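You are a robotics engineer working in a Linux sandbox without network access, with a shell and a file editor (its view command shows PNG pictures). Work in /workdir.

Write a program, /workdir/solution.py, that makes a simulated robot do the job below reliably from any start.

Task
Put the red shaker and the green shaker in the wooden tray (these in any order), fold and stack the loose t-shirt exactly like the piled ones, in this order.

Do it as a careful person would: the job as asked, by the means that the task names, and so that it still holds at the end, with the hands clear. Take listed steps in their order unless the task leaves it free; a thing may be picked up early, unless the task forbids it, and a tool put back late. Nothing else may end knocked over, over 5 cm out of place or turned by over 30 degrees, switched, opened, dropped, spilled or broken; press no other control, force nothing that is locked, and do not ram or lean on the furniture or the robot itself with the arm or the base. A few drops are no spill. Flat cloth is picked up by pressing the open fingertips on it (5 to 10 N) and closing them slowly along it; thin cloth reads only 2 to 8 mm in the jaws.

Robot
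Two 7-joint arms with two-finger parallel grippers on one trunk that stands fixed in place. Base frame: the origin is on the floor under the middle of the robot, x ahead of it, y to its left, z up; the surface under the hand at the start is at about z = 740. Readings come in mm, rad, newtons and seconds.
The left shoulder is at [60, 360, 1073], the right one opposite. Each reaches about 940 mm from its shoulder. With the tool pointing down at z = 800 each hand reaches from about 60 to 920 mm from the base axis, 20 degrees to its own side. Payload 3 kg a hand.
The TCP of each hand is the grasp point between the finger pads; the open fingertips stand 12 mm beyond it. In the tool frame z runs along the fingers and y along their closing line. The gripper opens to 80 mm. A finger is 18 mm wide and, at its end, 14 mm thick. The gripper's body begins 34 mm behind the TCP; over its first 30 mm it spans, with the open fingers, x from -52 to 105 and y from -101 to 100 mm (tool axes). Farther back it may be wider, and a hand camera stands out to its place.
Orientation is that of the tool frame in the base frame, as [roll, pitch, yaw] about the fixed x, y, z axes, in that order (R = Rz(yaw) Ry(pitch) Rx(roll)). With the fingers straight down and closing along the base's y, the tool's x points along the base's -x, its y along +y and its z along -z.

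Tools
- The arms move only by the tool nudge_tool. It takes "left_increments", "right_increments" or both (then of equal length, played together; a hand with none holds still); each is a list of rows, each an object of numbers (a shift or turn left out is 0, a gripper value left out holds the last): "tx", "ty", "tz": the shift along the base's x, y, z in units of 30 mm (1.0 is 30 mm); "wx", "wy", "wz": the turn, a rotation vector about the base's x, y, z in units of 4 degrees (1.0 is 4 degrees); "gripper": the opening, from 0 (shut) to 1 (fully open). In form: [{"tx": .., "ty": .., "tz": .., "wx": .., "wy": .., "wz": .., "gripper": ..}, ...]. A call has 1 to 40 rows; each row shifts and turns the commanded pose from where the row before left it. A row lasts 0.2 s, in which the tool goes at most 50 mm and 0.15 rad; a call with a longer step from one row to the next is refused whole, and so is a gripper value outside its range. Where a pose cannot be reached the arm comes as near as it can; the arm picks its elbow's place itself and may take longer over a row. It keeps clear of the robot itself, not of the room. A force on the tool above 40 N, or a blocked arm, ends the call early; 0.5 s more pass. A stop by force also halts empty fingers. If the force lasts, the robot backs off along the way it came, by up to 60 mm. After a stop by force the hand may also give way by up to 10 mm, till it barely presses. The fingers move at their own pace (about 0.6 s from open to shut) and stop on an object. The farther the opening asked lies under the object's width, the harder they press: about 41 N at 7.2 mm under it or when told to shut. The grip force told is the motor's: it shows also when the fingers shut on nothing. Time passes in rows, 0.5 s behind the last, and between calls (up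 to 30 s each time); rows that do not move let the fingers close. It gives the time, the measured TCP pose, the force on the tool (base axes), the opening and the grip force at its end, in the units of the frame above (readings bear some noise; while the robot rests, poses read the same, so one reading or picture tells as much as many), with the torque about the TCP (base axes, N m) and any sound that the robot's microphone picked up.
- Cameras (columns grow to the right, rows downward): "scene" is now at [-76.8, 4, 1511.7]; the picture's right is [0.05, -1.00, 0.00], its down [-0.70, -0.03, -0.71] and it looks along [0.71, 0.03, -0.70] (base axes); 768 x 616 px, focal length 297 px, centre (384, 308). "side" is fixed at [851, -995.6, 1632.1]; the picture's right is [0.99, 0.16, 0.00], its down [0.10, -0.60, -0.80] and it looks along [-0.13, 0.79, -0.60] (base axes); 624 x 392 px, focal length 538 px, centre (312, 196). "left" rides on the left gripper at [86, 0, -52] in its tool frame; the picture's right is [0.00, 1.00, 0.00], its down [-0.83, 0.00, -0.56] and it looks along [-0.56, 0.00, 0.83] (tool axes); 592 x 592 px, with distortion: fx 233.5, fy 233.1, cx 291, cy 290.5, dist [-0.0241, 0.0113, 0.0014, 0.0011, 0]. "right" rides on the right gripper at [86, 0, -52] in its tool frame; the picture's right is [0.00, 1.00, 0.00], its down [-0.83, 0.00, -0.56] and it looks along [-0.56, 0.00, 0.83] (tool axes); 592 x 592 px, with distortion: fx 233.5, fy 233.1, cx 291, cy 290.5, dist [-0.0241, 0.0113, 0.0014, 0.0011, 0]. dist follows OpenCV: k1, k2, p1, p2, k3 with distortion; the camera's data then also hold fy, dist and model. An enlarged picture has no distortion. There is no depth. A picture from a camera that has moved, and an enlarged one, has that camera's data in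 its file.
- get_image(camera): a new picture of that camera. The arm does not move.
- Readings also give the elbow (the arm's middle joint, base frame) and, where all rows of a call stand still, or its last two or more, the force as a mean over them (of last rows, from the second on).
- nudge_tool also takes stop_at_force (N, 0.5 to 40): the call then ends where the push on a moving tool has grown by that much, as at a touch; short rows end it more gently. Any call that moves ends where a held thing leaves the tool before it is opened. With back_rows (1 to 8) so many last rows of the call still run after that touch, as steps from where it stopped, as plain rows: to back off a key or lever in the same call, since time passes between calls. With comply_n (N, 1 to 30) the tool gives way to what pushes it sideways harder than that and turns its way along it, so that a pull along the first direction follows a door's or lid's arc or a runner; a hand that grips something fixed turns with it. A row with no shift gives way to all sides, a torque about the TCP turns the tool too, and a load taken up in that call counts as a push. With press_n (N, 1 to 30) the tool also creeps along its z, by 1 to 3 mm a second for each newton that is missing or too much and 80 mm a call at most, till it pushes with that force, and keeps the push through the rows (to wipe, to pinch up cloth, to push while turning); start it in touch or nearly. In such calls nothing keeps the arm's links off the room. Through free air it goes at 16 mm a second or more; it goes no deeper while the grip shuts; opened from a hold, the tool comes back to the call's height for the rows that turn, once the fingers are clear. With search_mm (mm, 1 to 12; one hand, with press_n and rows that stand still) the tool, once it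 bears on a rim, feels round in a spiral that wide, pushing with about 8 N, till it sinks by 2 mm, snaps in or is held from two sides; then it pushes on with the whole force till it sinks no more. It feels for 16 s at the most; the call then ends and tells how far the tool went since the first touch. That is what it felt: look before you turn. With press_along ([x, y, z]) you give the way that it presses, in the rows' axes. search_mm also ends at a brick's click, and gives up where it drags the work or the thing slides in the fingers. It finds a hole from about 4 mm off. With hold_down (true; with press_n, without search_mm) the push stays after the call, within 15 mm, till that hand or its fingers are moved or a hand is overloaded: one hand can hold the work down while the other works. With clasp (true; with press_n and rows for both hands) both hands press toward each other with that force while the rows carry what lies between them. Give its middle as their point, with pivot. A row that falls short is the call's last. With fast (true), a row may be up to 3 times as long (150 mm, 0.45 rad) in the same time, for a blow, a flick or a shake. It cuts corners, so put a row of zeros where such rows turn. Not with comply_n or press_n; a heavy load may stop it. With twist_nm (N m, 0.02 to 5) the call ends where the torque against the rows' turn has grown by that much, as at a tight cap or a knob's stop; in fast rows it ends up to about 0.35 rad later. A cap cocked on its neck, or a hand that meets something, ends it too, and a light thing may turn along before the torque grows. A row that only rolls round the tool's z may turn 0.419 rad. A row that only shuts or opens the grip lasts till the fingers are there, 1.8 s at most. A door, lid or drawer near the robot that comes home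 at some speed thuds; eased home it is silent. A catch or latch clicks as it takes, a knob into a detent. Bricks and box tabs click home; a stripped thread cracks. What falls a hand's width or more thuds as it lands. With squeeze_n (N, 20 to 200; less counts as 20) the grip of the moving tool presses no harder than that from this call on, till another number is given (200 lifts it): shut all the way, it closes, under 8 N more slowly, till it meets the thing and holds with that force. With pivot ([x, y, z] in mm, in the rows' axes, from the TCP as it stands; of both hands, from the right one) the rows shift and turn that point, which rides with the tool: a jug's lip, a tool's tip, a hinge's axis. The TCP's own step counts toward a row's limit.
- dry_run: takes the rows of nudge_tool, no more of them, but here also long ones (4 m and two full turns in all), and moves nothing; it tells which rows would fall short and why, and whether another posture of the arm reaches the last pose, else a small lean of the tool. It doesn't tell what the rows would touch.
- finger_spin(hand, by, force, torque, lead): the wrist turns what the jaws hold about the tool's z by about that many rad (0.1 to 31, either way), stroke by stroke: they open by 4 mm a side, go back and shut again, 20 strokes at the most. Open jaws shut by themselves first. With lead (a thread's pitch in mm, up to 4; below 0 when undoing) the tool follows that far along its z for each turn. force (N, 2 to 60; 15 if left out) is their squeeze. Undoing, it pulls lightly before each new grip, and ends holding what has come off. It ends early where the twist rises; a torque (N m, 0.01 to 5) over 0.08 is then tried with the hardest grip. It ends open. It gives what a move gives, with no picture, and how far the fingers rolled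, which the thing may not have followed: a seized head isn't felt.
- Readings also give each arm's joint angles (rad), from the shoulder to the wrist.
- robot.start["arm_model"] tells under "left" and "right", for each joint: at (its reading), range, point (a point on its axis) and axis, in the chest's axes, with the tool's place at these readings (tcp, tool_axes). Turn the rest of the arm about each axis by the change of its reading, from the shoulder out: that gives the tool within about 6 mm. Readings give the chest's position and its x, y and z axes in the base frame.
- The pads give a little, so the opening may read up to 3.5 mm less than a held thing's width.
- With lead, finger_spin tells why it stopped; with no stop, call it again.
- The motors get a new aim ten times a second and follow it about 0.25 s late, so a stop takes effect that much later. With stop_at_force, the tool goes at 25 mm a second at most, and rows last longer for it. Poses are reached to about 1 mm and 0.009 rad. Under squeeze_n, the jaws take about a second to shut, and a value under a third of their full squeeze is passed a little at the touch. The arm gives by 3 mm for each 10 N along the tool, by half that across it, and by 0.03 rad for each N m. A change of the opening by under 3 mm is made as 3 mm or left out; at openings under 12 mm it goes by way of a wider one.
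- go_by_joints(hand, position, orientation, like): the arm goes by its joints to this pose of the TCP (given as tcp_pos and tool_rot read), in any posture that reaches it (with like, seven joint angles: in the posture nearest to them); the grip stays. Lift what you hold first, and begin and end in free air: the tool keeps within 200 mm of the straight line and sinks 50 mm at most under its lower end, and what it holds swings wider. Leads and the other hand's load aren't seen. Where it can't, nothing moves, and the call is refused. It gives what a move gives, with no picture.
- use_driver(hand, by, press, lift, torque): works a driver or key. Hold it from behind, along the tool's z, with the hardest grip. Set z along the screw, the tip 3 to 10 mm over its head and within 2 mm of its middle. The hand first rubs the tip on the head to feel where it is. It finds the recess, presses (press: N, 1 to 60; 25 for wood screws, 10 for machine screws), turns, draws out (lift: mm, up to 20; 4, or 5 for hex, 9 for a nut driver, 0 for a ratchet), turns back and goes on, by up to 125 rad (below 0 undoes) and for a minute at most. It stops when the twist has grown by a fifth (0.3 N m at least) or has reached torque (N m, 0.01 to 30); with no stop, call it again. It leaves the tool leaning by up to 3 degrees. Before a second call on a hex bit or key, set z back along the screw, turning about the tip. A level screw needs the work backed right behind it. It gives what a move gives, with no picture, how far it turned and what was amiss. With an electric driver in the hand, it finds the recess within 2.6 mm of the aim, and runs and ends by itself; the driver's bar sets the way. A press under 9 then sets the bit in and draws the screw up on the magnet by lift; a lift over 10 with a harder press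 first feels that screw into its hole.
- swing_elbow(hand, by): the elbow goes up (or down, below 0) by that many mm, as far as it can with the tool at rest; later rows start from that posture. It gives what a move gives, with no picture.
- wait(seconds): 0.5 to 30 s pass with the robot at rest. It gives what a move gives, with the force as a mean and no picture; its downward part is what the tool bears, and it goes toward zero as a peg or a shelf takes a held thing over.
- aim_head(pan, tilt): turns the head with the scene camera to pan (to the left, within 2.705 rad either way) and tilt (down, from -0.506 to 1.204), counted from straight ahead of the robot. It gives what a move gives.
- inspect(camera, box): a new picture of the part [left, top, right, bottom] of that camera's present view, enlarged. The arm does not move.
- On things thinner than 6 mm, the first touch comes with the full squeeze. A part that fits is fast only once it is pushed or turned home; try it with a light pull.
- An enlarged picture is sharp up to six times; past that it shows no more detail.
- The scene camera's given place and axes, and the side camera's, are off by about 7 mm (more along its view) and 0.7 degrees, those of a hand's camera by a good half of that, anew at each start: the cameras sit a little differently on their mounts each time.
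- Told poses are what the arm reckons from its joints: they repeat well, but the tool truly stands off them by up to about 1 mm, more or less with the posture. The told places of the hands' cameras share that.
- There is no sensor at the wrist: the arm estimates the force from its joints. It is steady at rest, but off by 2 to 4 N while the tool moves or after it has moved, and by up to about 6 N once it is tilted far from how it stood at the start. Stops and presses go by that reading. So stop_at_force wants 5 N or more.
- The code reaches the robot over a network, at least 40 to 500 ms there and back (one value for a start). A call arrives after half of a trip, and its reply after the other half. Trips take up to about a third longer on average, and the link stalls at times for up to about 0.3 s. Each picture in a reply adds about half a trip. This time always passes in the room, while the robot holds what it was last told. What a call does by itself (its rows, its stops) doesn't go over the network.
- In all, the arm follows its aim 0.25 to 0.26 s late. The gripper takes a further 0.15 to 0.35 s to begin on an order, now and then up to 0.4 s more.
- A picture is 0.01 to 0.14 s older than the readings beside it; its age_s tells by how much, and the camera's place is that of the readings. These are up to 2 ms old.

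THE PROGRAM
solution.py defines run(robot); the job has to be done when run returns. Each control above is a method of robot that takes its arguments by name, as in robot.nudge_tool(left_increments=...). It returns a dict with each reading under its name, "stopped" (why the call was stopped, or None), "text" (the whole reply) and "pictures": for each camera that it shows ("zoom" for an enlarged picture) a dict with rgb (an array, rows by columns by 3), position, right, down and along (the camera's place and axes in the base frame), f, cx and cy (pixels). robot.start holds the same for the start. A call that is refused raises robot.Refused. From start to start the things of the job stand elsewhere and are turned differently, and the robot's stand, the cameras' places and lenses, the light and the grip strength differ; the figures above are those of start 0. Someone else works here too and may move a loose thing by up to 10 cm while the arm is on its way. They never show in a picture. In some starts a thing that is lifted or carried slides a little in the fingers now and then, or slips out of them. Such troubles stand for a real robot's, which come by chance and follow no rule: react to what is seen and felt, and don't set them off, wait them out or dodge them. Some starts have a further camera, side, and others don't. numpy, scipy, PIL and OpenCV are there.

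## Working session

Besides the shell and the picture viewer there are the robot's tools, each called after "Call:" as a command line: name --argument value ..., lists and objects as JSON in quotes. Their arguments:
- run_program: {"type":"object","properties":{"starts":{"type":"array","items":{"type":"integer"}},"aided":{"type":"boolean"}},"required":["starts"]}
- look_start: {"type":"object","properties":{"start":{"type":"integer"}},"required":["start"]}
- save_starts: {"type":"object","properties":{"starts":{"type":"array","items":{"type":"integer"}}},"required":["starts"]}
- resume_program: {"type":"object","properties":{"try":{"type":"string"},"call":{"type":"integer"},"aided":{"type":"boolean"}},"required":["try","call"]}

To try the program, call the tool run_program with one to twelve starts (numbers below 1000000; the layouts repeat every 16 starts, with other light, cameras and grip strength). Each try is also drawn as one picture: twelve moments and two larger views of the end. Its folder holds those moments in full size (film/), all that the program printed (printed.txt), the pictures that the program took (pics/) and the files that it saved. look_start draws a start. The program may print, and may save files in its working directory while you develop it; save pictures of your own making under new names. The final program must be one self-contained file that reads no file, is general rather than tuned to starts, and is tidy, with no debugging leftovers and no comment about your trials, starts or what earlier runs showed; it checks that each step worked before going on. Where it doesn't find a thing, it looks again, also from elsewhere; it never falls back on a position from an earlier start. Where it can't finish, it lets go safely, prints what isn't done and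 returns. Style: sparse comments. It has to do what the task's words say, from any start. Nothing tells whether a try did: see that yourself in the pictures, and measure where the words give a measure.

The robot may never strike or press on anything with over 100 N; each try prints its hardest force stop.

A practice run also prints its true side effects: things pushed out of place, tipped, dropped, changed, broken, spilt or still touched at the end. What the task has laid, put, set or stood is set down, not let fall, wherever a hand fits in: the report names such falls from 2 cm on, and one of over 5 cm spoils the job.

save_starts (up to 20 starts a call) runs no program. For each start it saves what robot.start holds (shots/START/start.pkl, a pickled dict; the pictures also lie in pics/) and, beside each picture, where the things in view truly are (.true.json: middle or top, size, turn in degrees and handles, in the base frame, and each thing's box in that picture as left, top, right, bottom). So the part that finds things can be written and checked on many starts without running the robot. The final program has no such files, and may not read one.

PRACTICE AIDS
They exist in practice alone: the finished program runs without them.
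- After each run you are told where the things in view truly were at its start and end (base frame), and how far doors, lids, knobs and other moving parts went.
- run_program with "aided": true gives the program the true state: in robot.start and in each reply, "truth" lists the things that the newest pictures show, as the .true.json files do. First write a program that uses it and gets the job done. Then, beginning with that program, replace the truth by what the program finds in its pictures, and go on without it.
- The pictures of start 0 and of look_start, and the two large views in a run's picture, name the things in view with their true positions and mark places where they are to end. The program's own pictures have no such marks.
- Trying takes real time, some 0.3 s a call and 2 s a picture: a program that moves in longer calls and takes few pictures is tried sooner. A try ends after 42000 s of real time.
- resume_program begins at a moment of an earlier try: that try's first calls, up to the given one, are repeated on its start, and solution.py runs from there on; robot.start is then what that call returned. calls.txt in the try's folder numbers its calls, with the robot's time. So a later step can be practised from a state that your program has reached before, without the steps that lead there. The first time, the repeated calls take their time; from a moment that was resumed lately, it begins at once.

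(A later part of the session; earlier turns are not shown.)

```bash
cd /workdir && cat src/a_core.py
```

```text
"""Puts two egg shakers in a tray, then spreads, folds and stacks a t-shirt."""
import copy
import math
import re
import pickle, time  # DEV

import cv2
import numpy as np
from scipy import ndimage, optimize, spatial
from scipy.spatial.transform import Rotation

HANDS = ('left', 'right')
SIDE = {'left': 1.0, 'right': -1.0}
OTHER = {'left': 'right', 'right': 'left'}
FINGERTIP = 12.0
FULL_OPENING = 80.0
ROW_TIME, ROW_SHIFT, ROW_TURN = 0.2, 48.0, 0.145
ARM_LENGTH, HAND_LENGTH, WRIST_OFFSET = 719.0, 207.0, 88.0
COMPASS = np.array([(math.cos(a), math.sin(a)) for a in np.linspace(0, 2 * math.pi, 48, endpoint=False)])
HAND_CAMERA = (86.0, 0.0, -52.0)
HAND_HULL = np.array([(x, y, z) for x in (-52, 45) for y in (-101, -50, 0, 50, 101) for z in (-34, -110)]
                     + [(x, y, z) for x, z in ((85, -34), (108, -50), (108, -80)) for y in (-25, 25)]
                     + [(x, y, -280) for x in (-60, 60) for y in (-60, 60)], float)


class Trouble(Exception):
    """A step did not work out."""


def unit(v):
    v = np.asarray(v, float)
    return v / max(np.linalg.norm(v), 1e-9)


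def heading(angle):
    return np.array([math.cos(angle), math.sin(angle)])


def angle_of(v):
    return math.atan2(v[1], v[0])


def leftward(v):
    return np.array([-v[1], v[0]])


def wrap(angle, period=2 * math.pi):
    return (angle + period / 2) % period - period / 2


def pose(xy, z, yaw=0.0, lean=(0.0, 0.0)):
    """Fingers down, closing along y turned by yaw, then leant so that they point towards lean (rad)."""
    return np.array([xy[0], xy[1], z, yaw, lean[0], lean[1]], float)


def shifted(p, xy=(0.0, 0.0), z=0.0):
    return p + np.array([xy[0], xy[1], z, 0.0, 0.0, 0.0])


def rotation(p):
    return (Rotation.from_rotvec([p[5], -p[4], 0.0]) * Rotation.from_euler('z', p[3])
            * Rotation.from_euler('y', math.pi))


# ---------------------------------------------------------------- arms

class Arms:
    """Plays paths of poses on both arms and keeps track of what they were told."""

    def __init__(self, robot):
        self.robot = robot
        self.state = dict(robot.start)
        chest = np.array(self.state['chest position'])
        self.shoulder = {h: chest + np.array(robot.start['arm_model'][h]['point'][0]) for h in HANDS}
        self.aim = {h: self.measured(h, 0.0) for h in HANDS}
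        self.mounts = {}

    def note(self, reply):
        self.state.update(reply)
        return reply

    def opening(self, hand):
        return self.state[hand + '_opening']

    def force(self, hand):
        return np.array(self.state[hand + '_wrist_force'])

    def measured(self, hand, near_yaw):
        turn = Rotation.from_euler('xyz', self.state[hand + '_tool_rot'])
        along = turn.apply([0, 0, 1])
        lean = unit(along[:2]) * math.acos(np.clip(-along[2], -1, 1))
        upright = Rotation.from_rotvec([lean[1], -lean[0], 0.0]).inv() * turn
        yaw = near_yaw + wrap(angle_of(upright.apply([-1, 0, 0])) - near_yaw)
        tcp = self.state[hand + '_tcp_pos']
        return pose(tcp, tcp[2], yaw, lean)

    def bearing(self, hand, xy):
        return angle_of(np.asarray(xy[:2]) - self.shoulder[hand][:2])

    def slack(self, hand, p):
        """By how many mm the arm is longer than it needs to be for this pose."""
        along = rotation(p).apply([0, 0, 1])
        back = self.shoulder[hand] - (p[:3] - HAND_LENGTH * along)
        wrist = back - WRIST_OFFSET * unit(back - (back @ along) * along)
        return ARM_LENGTH - np.linalg.norm(wrist)

    def yaw_near(self, hand, xy, yaw, wanted, period=math.pi):
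        """The yaw equal to the given one (modulo period) that the wrist allows, nearest to the wanted."""
        middle = self.bearing(hand, xy) - SIDE[hand] * 0.785
        options = [middle + wrap(yaw - middle, period) + k * period for k in (-1, 0, 1)]
        return min(options, key=lambda y: abs(y - wanted) + 100 * max(0.0, abs(y - middle) - 2.6))

    def plan(self, steps):
        """Cuts steps into steps of one row. A step holds poses under 'left' and 'right',
        openings (mm) under 'grip', and a 'speed' or a number of 'rows'."""
        now = {h: self.aim[h] for h in HANDS if any(h in s or h in s.get('grip', ()) for s in steps)}
        path = []
        for step in steps:
            goal = {h: step.get(h, p) for h, p in now.items()}
            shift = max(np.linalg.norm(goal[h][:3] - p[:3]) for h, p in now.items())
            per_row = min(ROW_SHIFT, step.get('speed', math.inf) * ROW_TIME)
            count = max(step.get('rows', 1), math.ceil(shift / per_row - 1e-6))
            count = max(count, math.ceil(max(np.abs(goal[h] - p)[3:].max() for h, p in now.items()) / ROW_TURN - 1e-6))
            while max(self.row_turn(p, goal[h], count) for h, p in now.items()) > ROW_TURN + 0.003:
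                count += 1
            for k in range(1, count + 1):
                path.append({h: p + (goal[h] - p) * k / count for h, p in now.items()})
            path[-count]['grip'] = step.get('grip', {})
            now = goal
        return path

    def rows(self, path):
        rows = {}
        for hand in (h for h in HANDS if h in path[0]):
            poses = [self.aim[hand]] + [step[hand] for step in path]
            rows[hand + '_increments'] = [self.row(a, b) for a, b in zip(poses, poses[1:])]
            for row, step in zip(rows[hand + '_increments'], path):
                if hand in step.get('grip', ()):
                    row['gripper'] = min(1.0, step['grip'][hand] / FULL_OPENING)
        return rows

    def feasible(self, *steps):
        try:
            text = self.robot.dry_run(**self.rows(self.plan(steps)[:40]))['text']
        except self.robot.Refused:
            return False
        log('dry', text[:300])  # DEV
        return 'short by' not in text

    def arrived(self, hand, p, within=5.0):
        found = self.measured(hand, p[3])
        return np.linalg.norm(found[:3] - p[:3]) < within and np.abs(found[3:] - p[3:]).max() < within / 50

    def play(self, *steps, **options):
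        """Gives the reason if the robot stopped on the way. Past a row that falls short, it goes on."""
        path = self.plan(steps)
        while path:
            lead = self.plan(path[:1])
            part = (lead + path[1:])[:40]
            reply = self.note(self.robot.nudge_tool(**self.rows(part), **options))
            short = re.search(r'as far as the arm can: rows? (\d+)', reply['text'])
            done = min(int(short.group(1)), len(part)) if short else len(part)
            for hand in (h for h in HANDS if h in part[0]):
                told = part[done - 1][hand]
                if short or reply['stopped'] or np.abs(told - self.measured(hand, told[3]))[:3].max() > 6: log(hand, 'told', told, 'off', self.measured(hand, told[3]) - told, (reply['stopped'] or '')[:110], [l[60:] for l in reply['text'].split('\n') if 'reach' in l and hand in l[:6]])  # DEV
                astray = short or reply['stopped'] or 'press_n' in options
                self.aim[hand] = self.measured(hand, told[3]) if astray else told
            if reply['stopped']:
                return reply['stopped']
            path = path[max(1, done - len(lead) + 1):]
        return None

    def posture(self, hand, p, splay):
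        """Roughly the joint angles for a pose with the elbow up, swung outward by splay."""
        bearing, reach = self.bearing(hand, p), np.linalg.norm(p[:2] - self.shoulder[hand][:2])
        upright = [-SIDE[hand] * bearing, np.interp(reach, [360, 800], [-0.6, 0.8]), 0.0,
                   np.interp(reach, [360, 560, 800], [2.5, 2.1, 1.0]), 0.0, 1.1, SIDE[hand] * (p[3] - bearing)]
        return upright + splay * np.array([1.15, 0.0, -1.0, 0.0, -0.65, 0.0, 0.55])

    def travel(self, hand, p, splay=0.0):
        """Goes to a pose in free air by the joints, which leaves them room for the moves that follow."""
        try:
            self.note(self.robot.go_by_joints(hand=hand, position=p[:3].tolist(),
                                              orientation=rotation(p).as_euler('xyz').tolist(),
                                              like=self.posture(hand, p, splay).tolist()))
        except self.robot.Refused as e:
            log('travel refused', hand, p, e)  # DEV
            self.play({hand: p})
            return
        log('travel', hand, p, np.array(self.state[hand + '_joint angles']), self.state['stopped'] or '', self.measured(hand, p[3]) - p)  # DEV
        self.aim[hand] = p if self.arrived(hand, p, 3) else self.measured(hand, p[3])

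    @staticmethod
    def row(a, b):
        turn = np.degrees((rotation(b) * rotation(a).inv()).as_rotvec()) / 4
        values = [*((b[:3] - a[:3]) / 30), *turn]
        return {k: float(v) for k, v in zip(('tx', 'ty', 'tz', 'wx', 'wy', 'wz'), values) if abs(v) > 1e-7}

    @staticmethod
    def row_turn(a, b, count):
        turns = [rotation(a + (b - a) * k / count) for k in range(count + 1)]
        return max((q * p.inv()).magnitude() for p, q in zip(turns, turns[1:]))

    def picture(self, camera, box=None):
        if box is None:
            reply = self.robot.get_image(camera=camera)
        else:
            reply = self.robot.inspect(camera=camera, box=[int(round(v)) for v in box])
        data = self.note(reply)['pictures'][camera if box is None else 'zoom']
        keep(self, data, camera)  # DEV
        picture = Picture(data)
        if camera in self.mounts:
            picture.origin, picture.axes = picture.corrected(self.mounts[camera])
        return picture


# ---------------------------------------------------------------- pictures

class Picture:
    """A camera picture with its geometry and its colours, balanced on the grey things in it."""

    def __init__(self, data):
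        self.rgb = np.asarray(data['rgb'])
        self.origin = np.array(data['position'], float)
        self.axes = np.array([data['right'], data['down'], data['along']], float)
        self.focal = np.array([data['f'], data.get('fy', data['f'])], float)
        self.centre = np.array([data['cx'], data['cy']], float)
        self.dist = np.array(data.get('dist', [0.0] * 5), float)
        self.size = np.array(self.rgb.shape[1::-1])
        level = np.log(cv2.GaussianBlur(self.rgb.astype(np.float32), (0, 0), 0.8) + 6)
        warm, blueless = level[..., 0] - level[..., 1], level[..., 1] - level[..., 2]
        grey = (np.hypot(warm, blueless) < 0.22) & (self.rgb.max(2) < 235) & (self.rgb.min(2) > 30)
        if grey.sum() > 500:
            warm, blueless = warm - np.median(warm[grey]), blueless - np.median(blueless[grey])
        self.warm, self.blueless, self.light = warm, blueless, level.mean(2)

    def corrected(self, error):
        return self.origin + error[:3] @ self.axes, Rotation.from_rotvec(error[3:]).as_matrix() @ self.axes

    def upright(self):
        """The same picture in a frame in which a plane that faces the robot is level: x up, z towards the robot."""
        turn, picture = np.array([[0, 0, -1], [0, 1, 0], [1, 0, 0]]), copy.copy(self)
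        picture.origin, picture.axes = self.origin @ turn, self.axes @ turn
        return picture

    def colour(self, name):
        a, b = self.warm, self.blueless
        if name == 'red':
            return (a > 0.55) & (b < 0.5 * a - 0.05)
        if name == 'green':
            return (a < -0.25) & (b > 0.15)
        if name == 'yellow':
            glare = np.interp(self.rgb[..., 1], [190, 215, 238, 250], [0.33, 0.22, 0.2, 0.09])
            return (b - a > glare) & (a > -0.1) & (self.rgb[..., 2] < 228)
        if name == 'print':
            return (a > 0.33) & (b < a + 0.05)
        if name == 'brown':
            return (a > 0.16) & (a < 0.8) & (b > 0.04) & (b < 1.3 * a + 0.1)
        return np.hypot(a, b) < 0.17

    def bend(self, q):
        k1, k2, p1, p2, k3 = self.dist
        x, y = q[..., 0], q[..., 1]
        r = np.minimum(x * x + y * y, 4.0)
        return np.stack([x * k + 2 * p1 * x * y + p2 * (r + 2 * x * x),
                         y * k + p1 * (r + 2 * y * y) + 2 * p2 * x * y], -1)

    def project(self, points):
        local = (np.asarray(points, float) - self.origin) @ self.axes.T
        return self.bend(local[..., :2] / np.maximum(local[..., 2:], 1e-3)) * self.focal + self.centre

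    def rays(self, pixels):
        bent = (np.asarray(pixels, float) - self.centre) / self.focal
        q = bent.copy()
        for _ in range(5):
            q += bent - self.bend(q)
        return np.concatenate([q, np.ones_like(q[..., :1])], -1) @ self.axes

    def on_level(self, pixels, z):
        rays = self.rays(pixels)
        reach = (z - self.origin[2]) / np.minimum(rays[..., 2:], -1e-3)
        return self.origin[:2] + rays[..., :2] * reach

    def onto_level(self, points, z):
        """Where points in space seem to lie on the level z."""
        away = np.asarray(points, float) - self.origin
        return self.origin[:2] + away[..., :2] * (z - self.origin[2]) / away[..., 2:]

    def box_round(self, points):
        pixels = self.project(points)
        return [*np.clip(pixels.min(0), 0, self.size - 9), *np.clip(pixels.max(0), 8, self.size - 1)]

    def blobs(self, mask, z, least=20):
        """The outlines of a mask's patches, in the picture and on the level z."""
        mask = cv2.morphologyEx(mask.astype(np.uint8), cv2.MORPH_OPEN, np.ones((3, 3), np.uint8))
        found = cv2.findContours(mask, cv2.RETR_EXTERNAL, cv2.CHAIN_APPROX_NONE)[0]
        return [Blob(self, c[:, 0], z) for c in found if cv2.contourArea(c) >= least]


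class Blob:
    def __init__(self, picture, pixels, z):
        self.picture, self.pixels, self.z = picture, pixels, z
        self.outline = picture.on_level(pixels, z)
        points = self.outline.astype(np.float32)
        moments = cv2.moments(points)
        self.area = max(abs(moments['m00']), 1e-6)
        self.centre = np.array([moments['m10'], moments['m01']]) / (moments['m00'] or 1e-6)
        self.solidity = self.area / max(cv2.contourArea(cv2.convexHull(points)), 1e-6)
        self.whole = bool(pixels.min() > 0 and (pixels.max(0) < picture.size - 1).all())

    def filled(self):
        mask = np.zeros(self.picture.rgb.shape[:2], np.uint8)
        return cv2.fillPoly(mask, [self.pixels], 1)

    def share_inside(self, mask):
        hull = cv2.fillPoly(np.zeros(mask.shape, np.uint8), [cv2.convexHull(self.pixels)], 1)
        return mask[hull > 0].mean()

    def share_around(self, mask):
        inner = cv2.dilate(self.filled(), np.ones((7, 7), np.uint8))
        return mask[cv2.dilate(inner, np.ones((7, 7), np.uint8)) > inner].mean()

    def misfit(self, points):
        """By how much the hull of points in space seems to stand out from the outline, all round."""
        return (self.picture.onto_level(points, self.z) @ COMPASS.T).max(0) - (self.outline @ COMPASS.T).max(0)

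    def fit(self, model, guess):
        """Fits the hull of model(parameters) to the outline; gives them and the misfit."""
        result = optimize.least_squares(lambda v: self.misfit(model(v)), guess, loss='soft_l1', f_scale=1.5,
                                        max_nfev=40)
        return result.x, float(np.sqrt(np.mean(result.fun ** 2)))


def placed(local, xy, angle, z=0.0):
    """Points given along and across a direction, put at xy."""
    local = np.asarray(local, float)
    world = local.copy()
    world[..., :2] = xy + local[..., :1] * heading(angle) + local[..., 1:2] * leftward(heading(angle))
    world[..., 2:] += z
    return world


def relative(points, xy, angle):
    away = np.asarray(points, float)[..., :2] - xy
    return np.stack([away @ heading(angle), away @ leftward(heading(angle))], -1)
```

```bash
cd /workdir && cat src/e_cloth.py
```

```text
# ---------------------------------------------------------------- handling cloth

NORTH = math.pi / 2
NO_LEAN = np.zeros(2)


class Cloth:
    """Looks at the shirt, pinches it, carries it and lets it go. A point is x, y and a height above the table."""

    def __init__(self, bench, tray):
        self.bench, self.arms, self.tray = bench, bench.arms, tray
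        self.line, self.twist = 0.0, {}
        self.pile = self.measure_pile()
        right, self.left = self.measure_room()
        self.grid = Grid((bench.front + 2, right - 150), (bench.back + 20, self.left + 40), 2.0)

    def from_above(self, xy):
        """A picture from a hand's camera straight above a place."""
        arms = self.arms
        hand = min(HANDS, key=lambda h: np.linalg.norm(xy - arms.shoulder[h][:2]))
        outward = arms.bearing(hand, xy)
        p = pose(xy, self.bench.table + 380, outward - SIDE[hand] * 3.0, 0.45 * heading(outward))
        p[:3] -= rotation(p).apply(HAND_CAMERA)
        arms.travel(hand, p)
        arms.play({'grip': {hand: FULL_OPENING}})
        picture = arms.picture(hand)
        arms.travel(hand, self.bench.parked(hand), splay=0.35)
        return picture

    def measure_pile(self):
        for _ in range(3):
            self.bench.park()
            seen, _ = self.bench.garments(self.bench.overview())
            above = seen and self.patch_at(self.from_above(seen.centre), seen.centre)
            if above:
                return Pile([seen, above], self.bench.table)
        raise Trouble('the pile was not found')

    def patch_at(self, picture, xy):
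        blobs = [b for b in picture.blobs(picture.colour('yellow'), self.bench.table + 35, 100)
                 if b.area > 18000 and np.linalg.norm(b.centre - xy) < 140]
        return min(blobs, key=lambda b: np.linalg.norm(b.centre - xy), default=None)

    def measure_room(self):
        """From where to where along y the table is free beside the pile."""
        bench = self.bench
        bench.park()
        picture = bench.overview(left=720)
        bench.map_table(picture)
        grid = bench.grid
        cloth = ndimage.binary_dilation(grid.sample(picture, picture.colour('yellow'), bench.table) > 0.5, iterations=15)
        x, y = grid.xy[:, 0, 0], grid.xy[0, :, 1]
        taken = (~(bench.bare | cloth))[(x > bench.front + 40) & (x < bench.front + 320)].mean(0) > 0.1
        right = self.pile.outline()[:, 1].max()
        return right, y[taken & (y > right + 600)].min(initial=right + 750)

    def shadow(self, picture, thing, height, level):
        box = [(a, b, z) for a, b in (thing.half + 16) * [[1, 1], [1, -1], [-1, 1], [-1, -1]] for z in (0, height)]
        seen = picture.onto_level(placed(box, thing.centre, thing.angle, self.bench.table), level)
        return self.grid.fill(cv2.convexHull(seen.astype(np.float32))[:, 0])

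    def head_picture(self):
        corners = [[*self.grid.xy[i, j], self.bench.table] for i in (0, -1) for j in (0, -1)]
        corners += [[*xy, self.bench.table] for xy in self.pile.centre + 190 * COMPASS]
        return self.arms.picture('scene', self.bench.head_view.box_round(corners))

    def covered(self, picture, level):
        mask = self.grid.sample(picture, picture.colour('yellow') | picture.colour('red'), level) > 0.5
        mask &= ~self.shadow(picture, self.pile, self.pile.height + 5, level)
        mask &= ~self.shadow(picture, self.tray, TRAY_HEIGHT + 15, level)
        return tidied(mask)

    def look(self, thickness=6.0):
        self.bench.park()
        picture, level = self.head_picture(), self.bench.table + thickness / 2
        self.pile.follow(self.patch_at(picture, self.pile.centre))
        printed = self.grid.sample(picture, picture.colour('red'), level) > 0.5
        return Silhouette(self.grid, self.covered(picture, level), printed)

    def look_hanging(self):
        """The silhouette in the upright plane through both hands."""
        (x, right), left, top = self.tip('right'), self.tip('left')[1], self.arms.aim['left'][2]
        grid = Grid((self.bench.table + 4, right - 90), (top + 30, left + 70), 2.0)
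        corners = [[x, grid.xy[i, j, 1], grid.xy[i, j, 0]] for i in (0, -1) for j in (0, -1)]
        picture = self.arms.picture('scene', self.bench.head_view.box_round(corners)).upright()
        yellow, red = (grid.sample(picture, picture.colour(c), -x) > 0.5 for c in ('yellow', 'red'))
        return Silhouette(grid, tidied(yellow | red), red)

    def footprint(self, shape):
        """The silhouette without what only seems covered, behind high folds."""
        bench, arms = self.bench, self.arms
        yaw = arms.bearing('left', shape.centre) - 0.95 * math.pi
        arms.travel('left', bench.leant('left', pose(shape.centre, bench.table + 300, yaw)))
        arms.play({'grip': {'left': FULL_OPENING}})
        picture = arms.picture('left')
        usable = np.ones(picture.light.shape)
        usable[int(picture.centre[1] + 0.22 * picture.focal[1]):] = 0
        bare = ~self.covered(picture, bench.table + 3) & (self.grid.sample(picture, usable, bench.table + 3) > 0.99)
        return Silhouette(self.grid, ndimage.binary_opening(shape.mask & ~bare, iterations=2), np.zeros_like(bare))

    def at(self, hand, point, yaw, lean):
        """The pose with the fingertips at a point."""
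        p = pose(point, self.bench.touch[hand] + point[2], yaw, lean)
        along = rotation(p).apply([0, 0, 1])
        p[:3] -= FINGERTIP * (along + [0, 0, 1]) - [0, 0, 6 * math.hypot(*along[:2])]
        return p

    def tip(self, hand):
        p = self.arms.aim[hand]
        return p[:2] + FINGERTIP * rotation(p).apply([0, 0, 1])[:2]

    def span(self):
        return math.dist(self.tip('left'), self.tip('right'))

    def middle(self):
        return (self.tip('left') + self.tip('right')) / 2

    def hits(self, p):
        hull = p[:3] + rotation(p).apply(HAND_HULL)
        floor = np.where(hull[:, 0] > self.bench.front - 15, 8.0, -100.0)
        for thing, height in ((self.pile, self.pile.height + 7), (self.tray, TRAY_HEIGHT + 20)):
            floor[(np.abs(relative(hull, thing.centre, thing.angle)) < thing.half + 12).all(1)] = height
            if (np.abs(relative(p, thing.centre, thing.angle)) < thing.half + 28).all() and p[2] < self.bench.table + height:
                return True
        floor[hull[:, 1] > self.left] = 130
        floor[hull[:, 0] > self.bench.back] = 170
        return bool((hull[:, 2] < self.bench.table + floor).any())

    def carrying(self, hand, point, yaw, lean=NO_LEAN):
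        """The pose for holding cloth at a point, leant outward as far as the reach asks and the room allows."""
        outward, p = heading(self.arms.bearing(hand, point)), self.at(hand, point, yaw, lean)
        for more in np.arange(0.05, 0.9, 0.05):
            further = self.at(hand, point, yaw, lean + more * outward)
            if self.arms.slack(hand, p) >= 12 or self.hits(further) or np.linalg.norm(further[4:]) > 0.95:
                break
            p = further
        return p

    def touching(self, hand, xy, yaw, least=0.0, turns=(0.0, 0.2, -0.2, 0.4, -0.4), height=0.0):
        """A pose with both fingertips down, leant by at least so much towards the yaw; None if there is none."""
        outward = heading(self.arms.bearing(hand, xy))
        options = [(abs(turn) + 0.7 * abs(lean - least) + 3 * askew, turn, lean, askew)
                   for turn in turns for lean in np.arange(-0.6, 0.61, 0.05) for askew in (0.0, 0.08)
                   if lean > least - 0.01 or not least]
        for _, turn, lean, askew in sorted(options):
            across = leftward(heading(yaw + turn))
            p = self.at(hand, [*xy, height], yaw + turn,
                        lean * heading(yaw + turn) + askew * np.sign(across @ outward) * across)
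            if self.arms.slack(hand, p) >= 8 and not self.hits(p):
                return p
        return None

    def pair_poses(self, sites):
        """Poses for pinching at two places, with the fingers closing across the line between them."""
        line = NORTH + wrap(angle_of(sites['left'] - sites['right']) - NORTH)
        close = math.dist(*sites.values()) < 250
        turns = (0.0, 0.12, -0.12) if close else (0.0, 0.2, -0.2, 0.4, -0.4)
        poses = {h: self.touching(h, sites[h], line - math.pi * (h == 'left'), 0.35 * close, turns) for h in HANDS}
        return poses if -0.45 < line < 3.3 and all(p is not None for p in poses.values()) else None

    def pinch(self, poses, openings, thickness=None, least=0.0, press=7, strokes=1):
        """Pinches the cloth, and again more widely where less than the least thickness is caught.
        Gives the openings that took it, or None."""
        arms = self.arms
        crowded = len(poses) == 2 and math.dist(poses['left'][:2], poses['right'][:2]) < 400
        for h, p in poses.items():
            arms.travel(h, shifted(p, (0, 110 * SIDE[h] * crowded), 160))
        way = [{**{h: shifted(p, z=90) for h, p in poses.items()}, 'grip': openings}]
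        hands = poses
        for retries in (2, 1, 0):
            if not self.lower(hands, way, thickness):
                return None
            self.shut({h: openings[h] for h in hands}, press, strokes)
            hands = {h: p for h, p in poses.items() if arms.opening(h) < least}
            if not (hands and retries and self.holds(poses)):
                break
            openings = {h: min(opening + 12 * (h in hands), FULL_OPENING) for h, opening in openings.items()}
            way = [{'grip': dict.fromkeys(hands, 22)}, {h: shifted(p, z=38) for h, p in hands.items()},
                   {'grip': {h: openings[h] for h in hands}}]
        return openings if self.holds(poses) else None

    def lower(self, poses, way, thickness):
        def above(height):
            return {h: shifted(p, z=height) for h, p in poses.items()}

        if thickness is None:
            self.arms.play(*way, above(35))
            self.arms.play(above(-4), stop_at_force=6)
        else:
            self.arms.play(*way, above(thickness + 25), {**above(thickness + 1), 'speed': 60})
        log('down', hs(self.arms, *poses))  # DEV
        off = [self.arms.measured(h, 0.0) - p for h, p in poses.items()]
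        return all(np.linalg.norm(d[:2]) < 7 and (thickness is None or d[2] < thickness + 12) for d in off)

    def shut(self, openings, press, strokes):
        arms = self.arms
        closing = [{'grip': {h: max(13.0, opening * (1 - k / strokes)) for h, opening in openings.items()}}
                   for k in range(1, strokes)]
        arms.play({**{h: arms.aim[h] for h in openings}, 'rows': 4}, *closing, {'grip': dict.fromkeys(openings, 0)},
                  {'rows': 1}, press_n=press, squeeze_n=200 if closing else 60)
        log('shut', hs(arms, *openings))  # DEV

    def holds(self, hands=HANDS):
        return all(0.15 < self.arms.opening(h) < 25 for h in hands)

    def join(self):
        """From here on the hands turn with the line between them."""
        self.line = NORTH + wrap(angle_of(self.tip('left') - self.tip('right')) - NORTH)
        self.twist = {h: self.arms.aim[h][3] - self.line for h in HANDS}

    def both(self, points, line, tilt=NO_LEAN, **more):
        """The step that takes both hands to these points. Close together, they lean away from each other."""
        apart = np.interp(math.dist(points['left'][:2], points['right'][:2]), [190, 280], [0.35, 0.0]) * heading(line)
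        return {**{h: self.carrying(h, points[h], line + self.twist[h], tilt - SIDE[h] * apart) for h in HANDS}, **more}

    def level(self, middle, line, span, height, **more):
        return self.both({h: [*(middle + SIDE[h] * span / 2 * heading(line)), height] for h in HANDS}, line, **more)

    def reaches(self, step):
        return all(self.arms.slack(h, step[h]) >= 6 for h in HANDS if h in step)

    def carry(self, *steps, hands=HANDS, **options):
        """Gives whether the steps were played to their end with the cloth still held."""
        return not self.arms.play(*steps, **options) and self.holds(hands)

    def let_go(self, sweep=(0.0, 0.0), opening=30, hands=HANDS):
        """Opens the fingers and wipes the pinched pleat over in that direction."""
        arms, sweep = self.arms, np.asarray(sweep)
        arms.play({'grip': dict.fromkeys(hands, opening)}, {'rows': 1},
                  {**{h: shifted(arms.aim[h], sweep, 2) for h in hands}, 'speed': 80},
                  {**{h: shifted(arms.aim[h], 1.3 * sweep, 70) for h in hands}, 'speed': 180}, squeeze_n=200)
```

```bash
cd /workdir && cat src/f_shirt.py
```

```text
# ---------------------------------------------------------------- the shirt

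HANG = 520.0
NORTH = math.pi / 2


class ShirtStep:
    """Spreads the shirt, lays it face up on both its sides, folds it in half and puts it on the pile."""

    def __init__(self, bench, tray):
        self.bench, self.arms, self.cloth = bench, bench.arms, Cloth(bench, tray)
        pile = self.cloth.pile
        self.width, self.length = 2 * pile.half[1] + 5, 2 * pile.half[0] + COLLAR_RISE + 12
        self.origin, self.angle, self.start = None, NORTH, 0.0
        log('pile', pile.centre, pile.angle, pile.half, pile.height, 'room', self.cloth.right, self.cloth.left, 'size', self.width, self.length)  # DEV

    def run(self):
        for _ in range(V.get('rounds', 12)):
            shape = self.cloth.look()
            fit = fit_pattern(shape)
            show(fit, 'any')  # DEV
            as_left = self.origin is not None and math.dist(fit.origin, self.origin) < 90 and abs(wrap(fit.angle - self.angle)) < 0.4
            hold = self.side_hold(fit) if fit.score > (480 if as_left else 600) else None
            self.origin = None
            if hold is None:
                self.spread(shape, fit)
            elif self.lay_from_side(*hold) and self.fold_in_half() and self.stack():
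                return
            self.put_down()
        raise Trouble('the t-shirt could not be folded')

    def put_down(self):
        """Lowers what a hand may still hold onto the free table and opens."""
        cloth, arms = self.cloth, self.arms
        holding = [h for h in HANDS if cloth.holds([h])]
        if any(arms.aim[h][2] > self.bench.table + 70 for h in holding):
            middle = np.array([self.bench.front + 180, (cloth.right + cloth.left) / 2 - 60])
            high = max(max(arms.aim[h][2] for h in holding) - self.bench.table, 150)
            for height in (high, 70):
                arms.play({**{h: self.bench.parked(h) for h in HANDS},
                           **{h: cloth.carrying(h, [*(middle + [0, 110 * SIDE[h]]), height], -SIDE[h] * NORTH) for h in holding}})
        if min(arms.opening(h) for h in HANDS) < 25:
            cloth.let_go()

    def first_hold(self, shape, fit):
        """Where the left hand takes the shirt: by a shoulder if one shows, else by an end that stands out."""
        places = []
        if fit.score > 600:
            places = [(fit.site((392, k * 75)), heading(fit.angle)) for k in (1, -1) if fit.seen((415, k * 75), 40) > 0.7]
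        shape = self.cloth.footprint(shape)
        tips = sorted(shape.tips(), key=lambda t: 0.4 * t[0][1] - np.linalg.norm(t[0] - shape.centre))
        log('tips', [t[0] for t in tips])  # DEV
        places += [(xy - 22 * way, way) for xy, way in tips] + [(shape.centre, heading(math.pi))]
        for xy, way in places:
            bearing = self.arms.bearing('left', xy)
            outward = way @ heading(bearing) > 0
            p = self.cloth.touching('left', xy, bearing - math.pi * outward, turns=(0.0, 0.2, 0.4))
            if p is not None:
                return p
        raise Trouble('the t-shirt is out of reach')

    def spread(self, shape, fit):
        """Hangs the shirt from one hand, takes its lowest end with the other, pulls it taut and lays it out."""
        cloth, arms, bench = self.cloth, self.arms, self.bench
        if not cloth.pinch({'left': self.first_hold(shape, fit)}, 50):
            return
        x, y = bench.front + 170, cloth.right + 130
        while not cloth.reaches({'left': cloth.carrying('left', [x, y, HANG], -NORTH)}):
            y += 10
        travel = min(400.0, cloth.left - 130 - y)
        hand = np.array([x, y + travel, HANG + 20 - travel])
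        stop = arms.play({'left': shifted(arms.aim['left'], z=50), 'speed': 130},
                         {'left': cloth.carrying('left', [x, y, HANG], -NORTH)}, {'rows': 2},
                         {'left': cloth.carrying('left', hand, -NORTH), 'speed': 200})
        if stop or not cloth.holds(['left']):
            return
        trail = cloth.look(park=False)
        ends = [(xy - 18 * way) for xy, way in trail.tips() if xy[1] < hand[1] - 90]
        ends.sort(key=lambda xy: -np.linalg.norm(xy - hand[:2]))
        log('ends', ends)  # DEV
        poses = [p for p in (cloth.touching('right', xy, NORTH) for xy in ends) if p is not None]
        if not poses or not cloth.pinch({'right': poses[0]}, 46, 5):
            return
        lying = np.linalg.norm(cloth.tip('right') - hand[:2])
        cloth.twist = {'left': -math.pi, 'right': 0.0}
        middle = np.array([bench.front + 150, min((cloth.right + cloth.left) / 2, cloth.right + 345)])
        if arms.play(cloth.level(middle, NORTH, math.hypot(lying, hand[2]) - 10, 390)) or not cloth.holds():
            return
        arms.play(cloth.level(middle, NORTH, min(lying + hand[2] + 40, 510), 390), stop_at_force=5)
        span = 0.96 * np.linalg.norm(cloth.tip('left') - cloth.tip('right'))
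        log('taut', span, lying, hand, hs(arms, *HANDS))  # DEV
        end = np.array([bench.front + 60, middle[1]])
        if cloth.holds() and not arms.play(self.hanging(end, span, 340, 30), {'rows': 2}, cloth.level(end, NORTH, span, 18, speed=200)):
            cloth.let_go(np.array([-10.0, 0.0]), 40)

    def hanging(self, end, span, height, drag):
        """The step to where a lay that ends here begins, as far out as the arms reach."""
        for ahead in np.arange(min(height + drag, self.bench.back - 40 - end[0]), 0, -10):
            step = self.cloth.level(end + [ahead, 0], NORTH, span, height)
            if self.cloth.reaches(step):
                return step
        raise Trouble('the table is out of reach')

    def side_hold(self, fit):
        """Pinches on the fold line of one side, at the shoulder and at the hem; at the hem's corner if only that shows."""
        crease, options = self.width / 2 + V.get('crease', 0), []
        upper = 'left' if math.sin(fit.angle) > -0.2 else 'right'
        for k in (1, -1):
            seen = [fit.seen(np.multiply(q, (1, k)), r) for q, r in (((405, 95), 45), ((0, 105), 45), ((60, 155), 60))]
            log('side', k, np.array(seen))  # DEV
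            clean = seen[1] > 0.75 and seen[2] > 0.6
            corner = fit.place(np.multiply(HEM, (1, k)))
            tips = [xy - 18 * way for xy, way in fit.shape.tips() if math.dist(xy, corner) < 100]
            if seen[0] < 0.65 or not (clean or tips):
                continue
            hem = fit.site((V.get('hem', 15), k * crease), 80) if clean else min(tips, key=lambda xy: math.dist(xy, corner))
            poses = self.cloth.pair_poses({upper: fit.site((shoulder_line(crease) - V.get('inset', 18), k * crease)), OTHER[upper]: hem})
            if poses:
                options.append((clean, k == -SIDE[upper], sum(seen), poses))
        if not options:
            return None
        clean, _, _, poses = max(options, key=lambda o: o[:3])
        return poses, SIDE[upper], clean

    def lay_from_side(self, poses, collar, clean):
        """Lifts the shirt on a fold line, so that this side hangs behind the body. If it then hangs well with the
        print in front, lays it on its other side too and gives True; else lays it out for the next try."""
        cloth, arms, half = self.cloth, self.arms, self.width / 2
        opening = V.get('opening', 26)
        if not cloth.pinch(poses, opening, 4):
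            return False
        cloth.join()
        tips = {h: cloth.tip(h) for h in HANDS}
        middle, span = (tips['left'] + tips['right']) / 2, math.dist(*tips.values())
        y = max(cloth.right + 80, min(-90.0, cloth.left - 500)) + 215 - 10 * collar
        second = max(self.bench.front + 45, 470.0)
        flat = second - self.width - V.get('loop', 8)
        depth = half + SLEEVE[1] - opening / 2 + (0 if clean else 15)
        above = np.array([flat + depth + 25 + V.get('drag', 50), y])
        if arms.play(cloth.level(middle, cloth.line, span + 2, 50, speed=140),
                     cloth.level((middle + above) / 2, (cloth.line + NORTH) / 2, span + 2, 0.8 * depth),
                     cloth.level(above, NORTH, span + 2, depth + 25), {'rows': 1}):
            return False
        taut = span + V.get('tension', 10) if clean else max(span + 12, 385)
        arms.play(cloth.level(above, NORTH, taut, depth + 25, speed=12), {'rows': 2}, stop_at_force=7)
        log('stretched', span, '->', math.dist(cloth.tip('left'), cloth.tip('right')), hs(arms, *HANDS))  # DEV
        span = math.dist(cloth.tip('left'), cloth.tip('right')) - 1
        if not cloth.holds():
            return False
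        shape = cloth.look_hanging()
        hem = y - collar * (span / 2 + 15)
        top = self.bench.table + depth + 25
        fit = Fit(shape, (top + opening / 2 - half, hem), collar * NORTH, one_side_folded(-collar * half))
        show(fit, 'hanging')  # DEV
        log('hanging', 'clean', clean, 'print', len(shape.printed), shape.printed.mean(0) - [top, hem] if len(shape.printed) else '', 'holds', fit.local([[top, cloth.tip(h)[1]] for h in HANDS]).tolist(), 'beyond', fit.beyond.max())  # DEV
        self.angle = collar * NORTH
        if clean and len(shape.printed):
            low = V.get('low', 120)
            way = [(flat + 0.62 * low, low), (flat + self.width - 25, self.width - 35), (second + 5, self.width - V.get('apex', 22)),
                   (second + 0.55 * self.width, 0.45 * self.width + 5), (second + self.width - 5, V.get('rest', 12))]
            if arms.play(*[cloth.level(np.array([x, y]), NORTH, span, z, speed=V.get('speed', 150)) for x, z in way]):
                return False
            log('laid', hs(arms, *HANDS))  # DEV
            cloth.let_go(np.array([V.get('sweep', 22.0), 0.0]))
            self.origin = np.array([second + half, hem])
            return True
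        end = np.array([self.bench.front + 20 + opening / 2, y])
        if not arms.play(self.hanging(end, span, depth + 25, 30), {'rows': 2}, cloth.level(end, NORTH, span, 9, speed=200)):
            cloth.let_go(np.array([-22.0, 0.0]))
            self.origin = np.array([end[0] - opening / 2 + half, hem])
        return False

    def refit(self, start, thickness, name):
        """Finds the partly folded shirt near where it was left."""
        shape, outline = self.cloth.look(thickness), folded_pattern(self.width / 2, -self.width / 2, start)
        middle = placed(resampled(outline)[0], self.origin, self.angle).mean(0)
        origins = [self.origin + shift * (shape.points.mean(0) - middle) for shift in (0, 1)]
        fit = max((Fit(shape, origin, self.angle + turn, outline) for origin in origins for turn in (-0.1, 0, 0.1)),
                  key=lambda f: f.score)
        self.origin, self.angle = fit.origin, fit.angle
        show(fit, name)  # DEV
        log('widths', [(a, round(fit.edge(1, -1, a, a + 50)), round(fit.edge(1, 1, a, a + 50))) for a in range(int(start) + 10, 350, 55) if np.isfinite(fit.edge(1, -1, a, a + 50) + fit.edge(1, 1, a, a + 50))], 'print', fit.local(shape.printed.mean(0)) if len(shape.printed) else None, 'beyond', fit.beyond.max())  # DEV
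        top_view(self, shape.centre)  # DEV
        return fit

    def fold_in_half(self):
        """Lifts the strip across its middle and lays it down with the collar's half on top."""
        cloth, arms = self.cloth, self.arms
        fit = self.refit(0.0, 16, 'strip')
        self.start = NECK[0] - self.length - V.get('half', 10)
        edges = [fit.edge(1, k, self.start - 30, self.start + 30) - k * V.get('edge', 18) for k in (1, -1)]
        if not abs(edges[0] - edges[1] + 36 - self.width) < 50:
            return False
        sites = sorted((fit.place((self.start, e)) for e in edges), key=lambda xy: xy[0])
        poses = cloth.pair_poses(dict(zip(('right', 'left'), sites)))
        if not poses or not cloth.pinch(poses, V.get('opening2', 32), 7):
            return False
        cloth.join()
        tips = {h: cloth.tip(h) for h in HANDS}
        middle, span = (tips['left'] + tips['right']) / 2, math.dist(*tips.values()) + V.get('tension2', 4)
        line = cloth.line + 0.2
        way, high = heading(fit.angle + 0.2), self.length + 25
        centre = [self.bench.front + 150, min(max(60.0, cloth.right + 240), cloth.left - 200)]
        end = centre - self.length / 2 * way
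        if arms.play(cloth.level(middle, cloth.line, span, 50, speed=120), cloth.level(middle, cloth.line, span, high, speed=150),
                     cloth.level(end + (high + V.get('drag2', 15)) * way, line, span, high, speed=180), {'rows': 2}) or not cloth.holds():
            return False
        snap(self.bench, True)  # DEV
        if arms.play(cloth.level(end, line, span, V.get('rest2', 16), speed=130)):
            return False
        log('halved', hs(arms, *HANDS))  # DEV
        cloth.let_go(-V.get('sweep', 22.0) * way)
        self.origin, self.angle = end - (self.start + 15) * way, fit.angle + 0.2
        return True

    def stack(self):
        cloth, arms, pile = self.cloth, self.arms, self.cloth.pile
        fit = self.refit(self.start + 8, 26, 'packet')
        edge = fit.edge(0, -1, -40, 40)
        across = np.mean([fit.edge(1, k, self.start + 30, self.start + 120) for k in (1, -1)])
        log('fold edge', edge, across)  # DEV
        if np.isnan(edge + across):
            return False
        p = cloth.touching('right', fit.place((edge + V.get('bite', 12), across)), wrap(fit.angle) + NORTH, turns=(0.0,))
        if p is None or not cloth.pinch({'right': p}, V.get('opening3', 40), 10):
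            return False
        self.carry_to_pile(NECK[0] - edge)
        return True

    def carry_to_pile(self, length):
        cloth, arms, pile = self.cloth, self.arms, self.cloth.pile
        way, yaw, here = heading(pile.angle), pile.angle + NORTH, cloth.tip('right')
        end = pile.centre + (COLLAR_RISE / 2 - length / 2 + V.get('final', 12)) * way
        high = pile.height + length + 15
        begin = end + (length + 10 + V.get('drag3', 0)) * way
        p, back = arms.aim['right'], heading(arms.aim['right'][3] - NORTH)
        if arms.play({'right': cloth.carrying('right', [*(here + 40 * back), 60], p[3]), 'speed': 120},
                     {'right': cloth.carrying('right', [*(here + 150 * back), high], p[3]), 'speed': 160},
                     {'right': cloth.carrying('right', [*begin, high], yaw), 'speed': 150}, {'rows': 3}) or not cloth.holds(['right']):
            return False
        log('over pile', hs(arms, 'right')); snap(self.bench, True)  # DEV
        arms.play({'right': cloth.carrying('right', [*end, pile.height + V.get('rest3', 14)], yaw), 'speed': 120})
        log('on pile', end, hs(arms, 'right'))  # DEV
        cloth.let_go(-V.get('sweep', 22.0) * way, 34, ['right'])
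        return True
```

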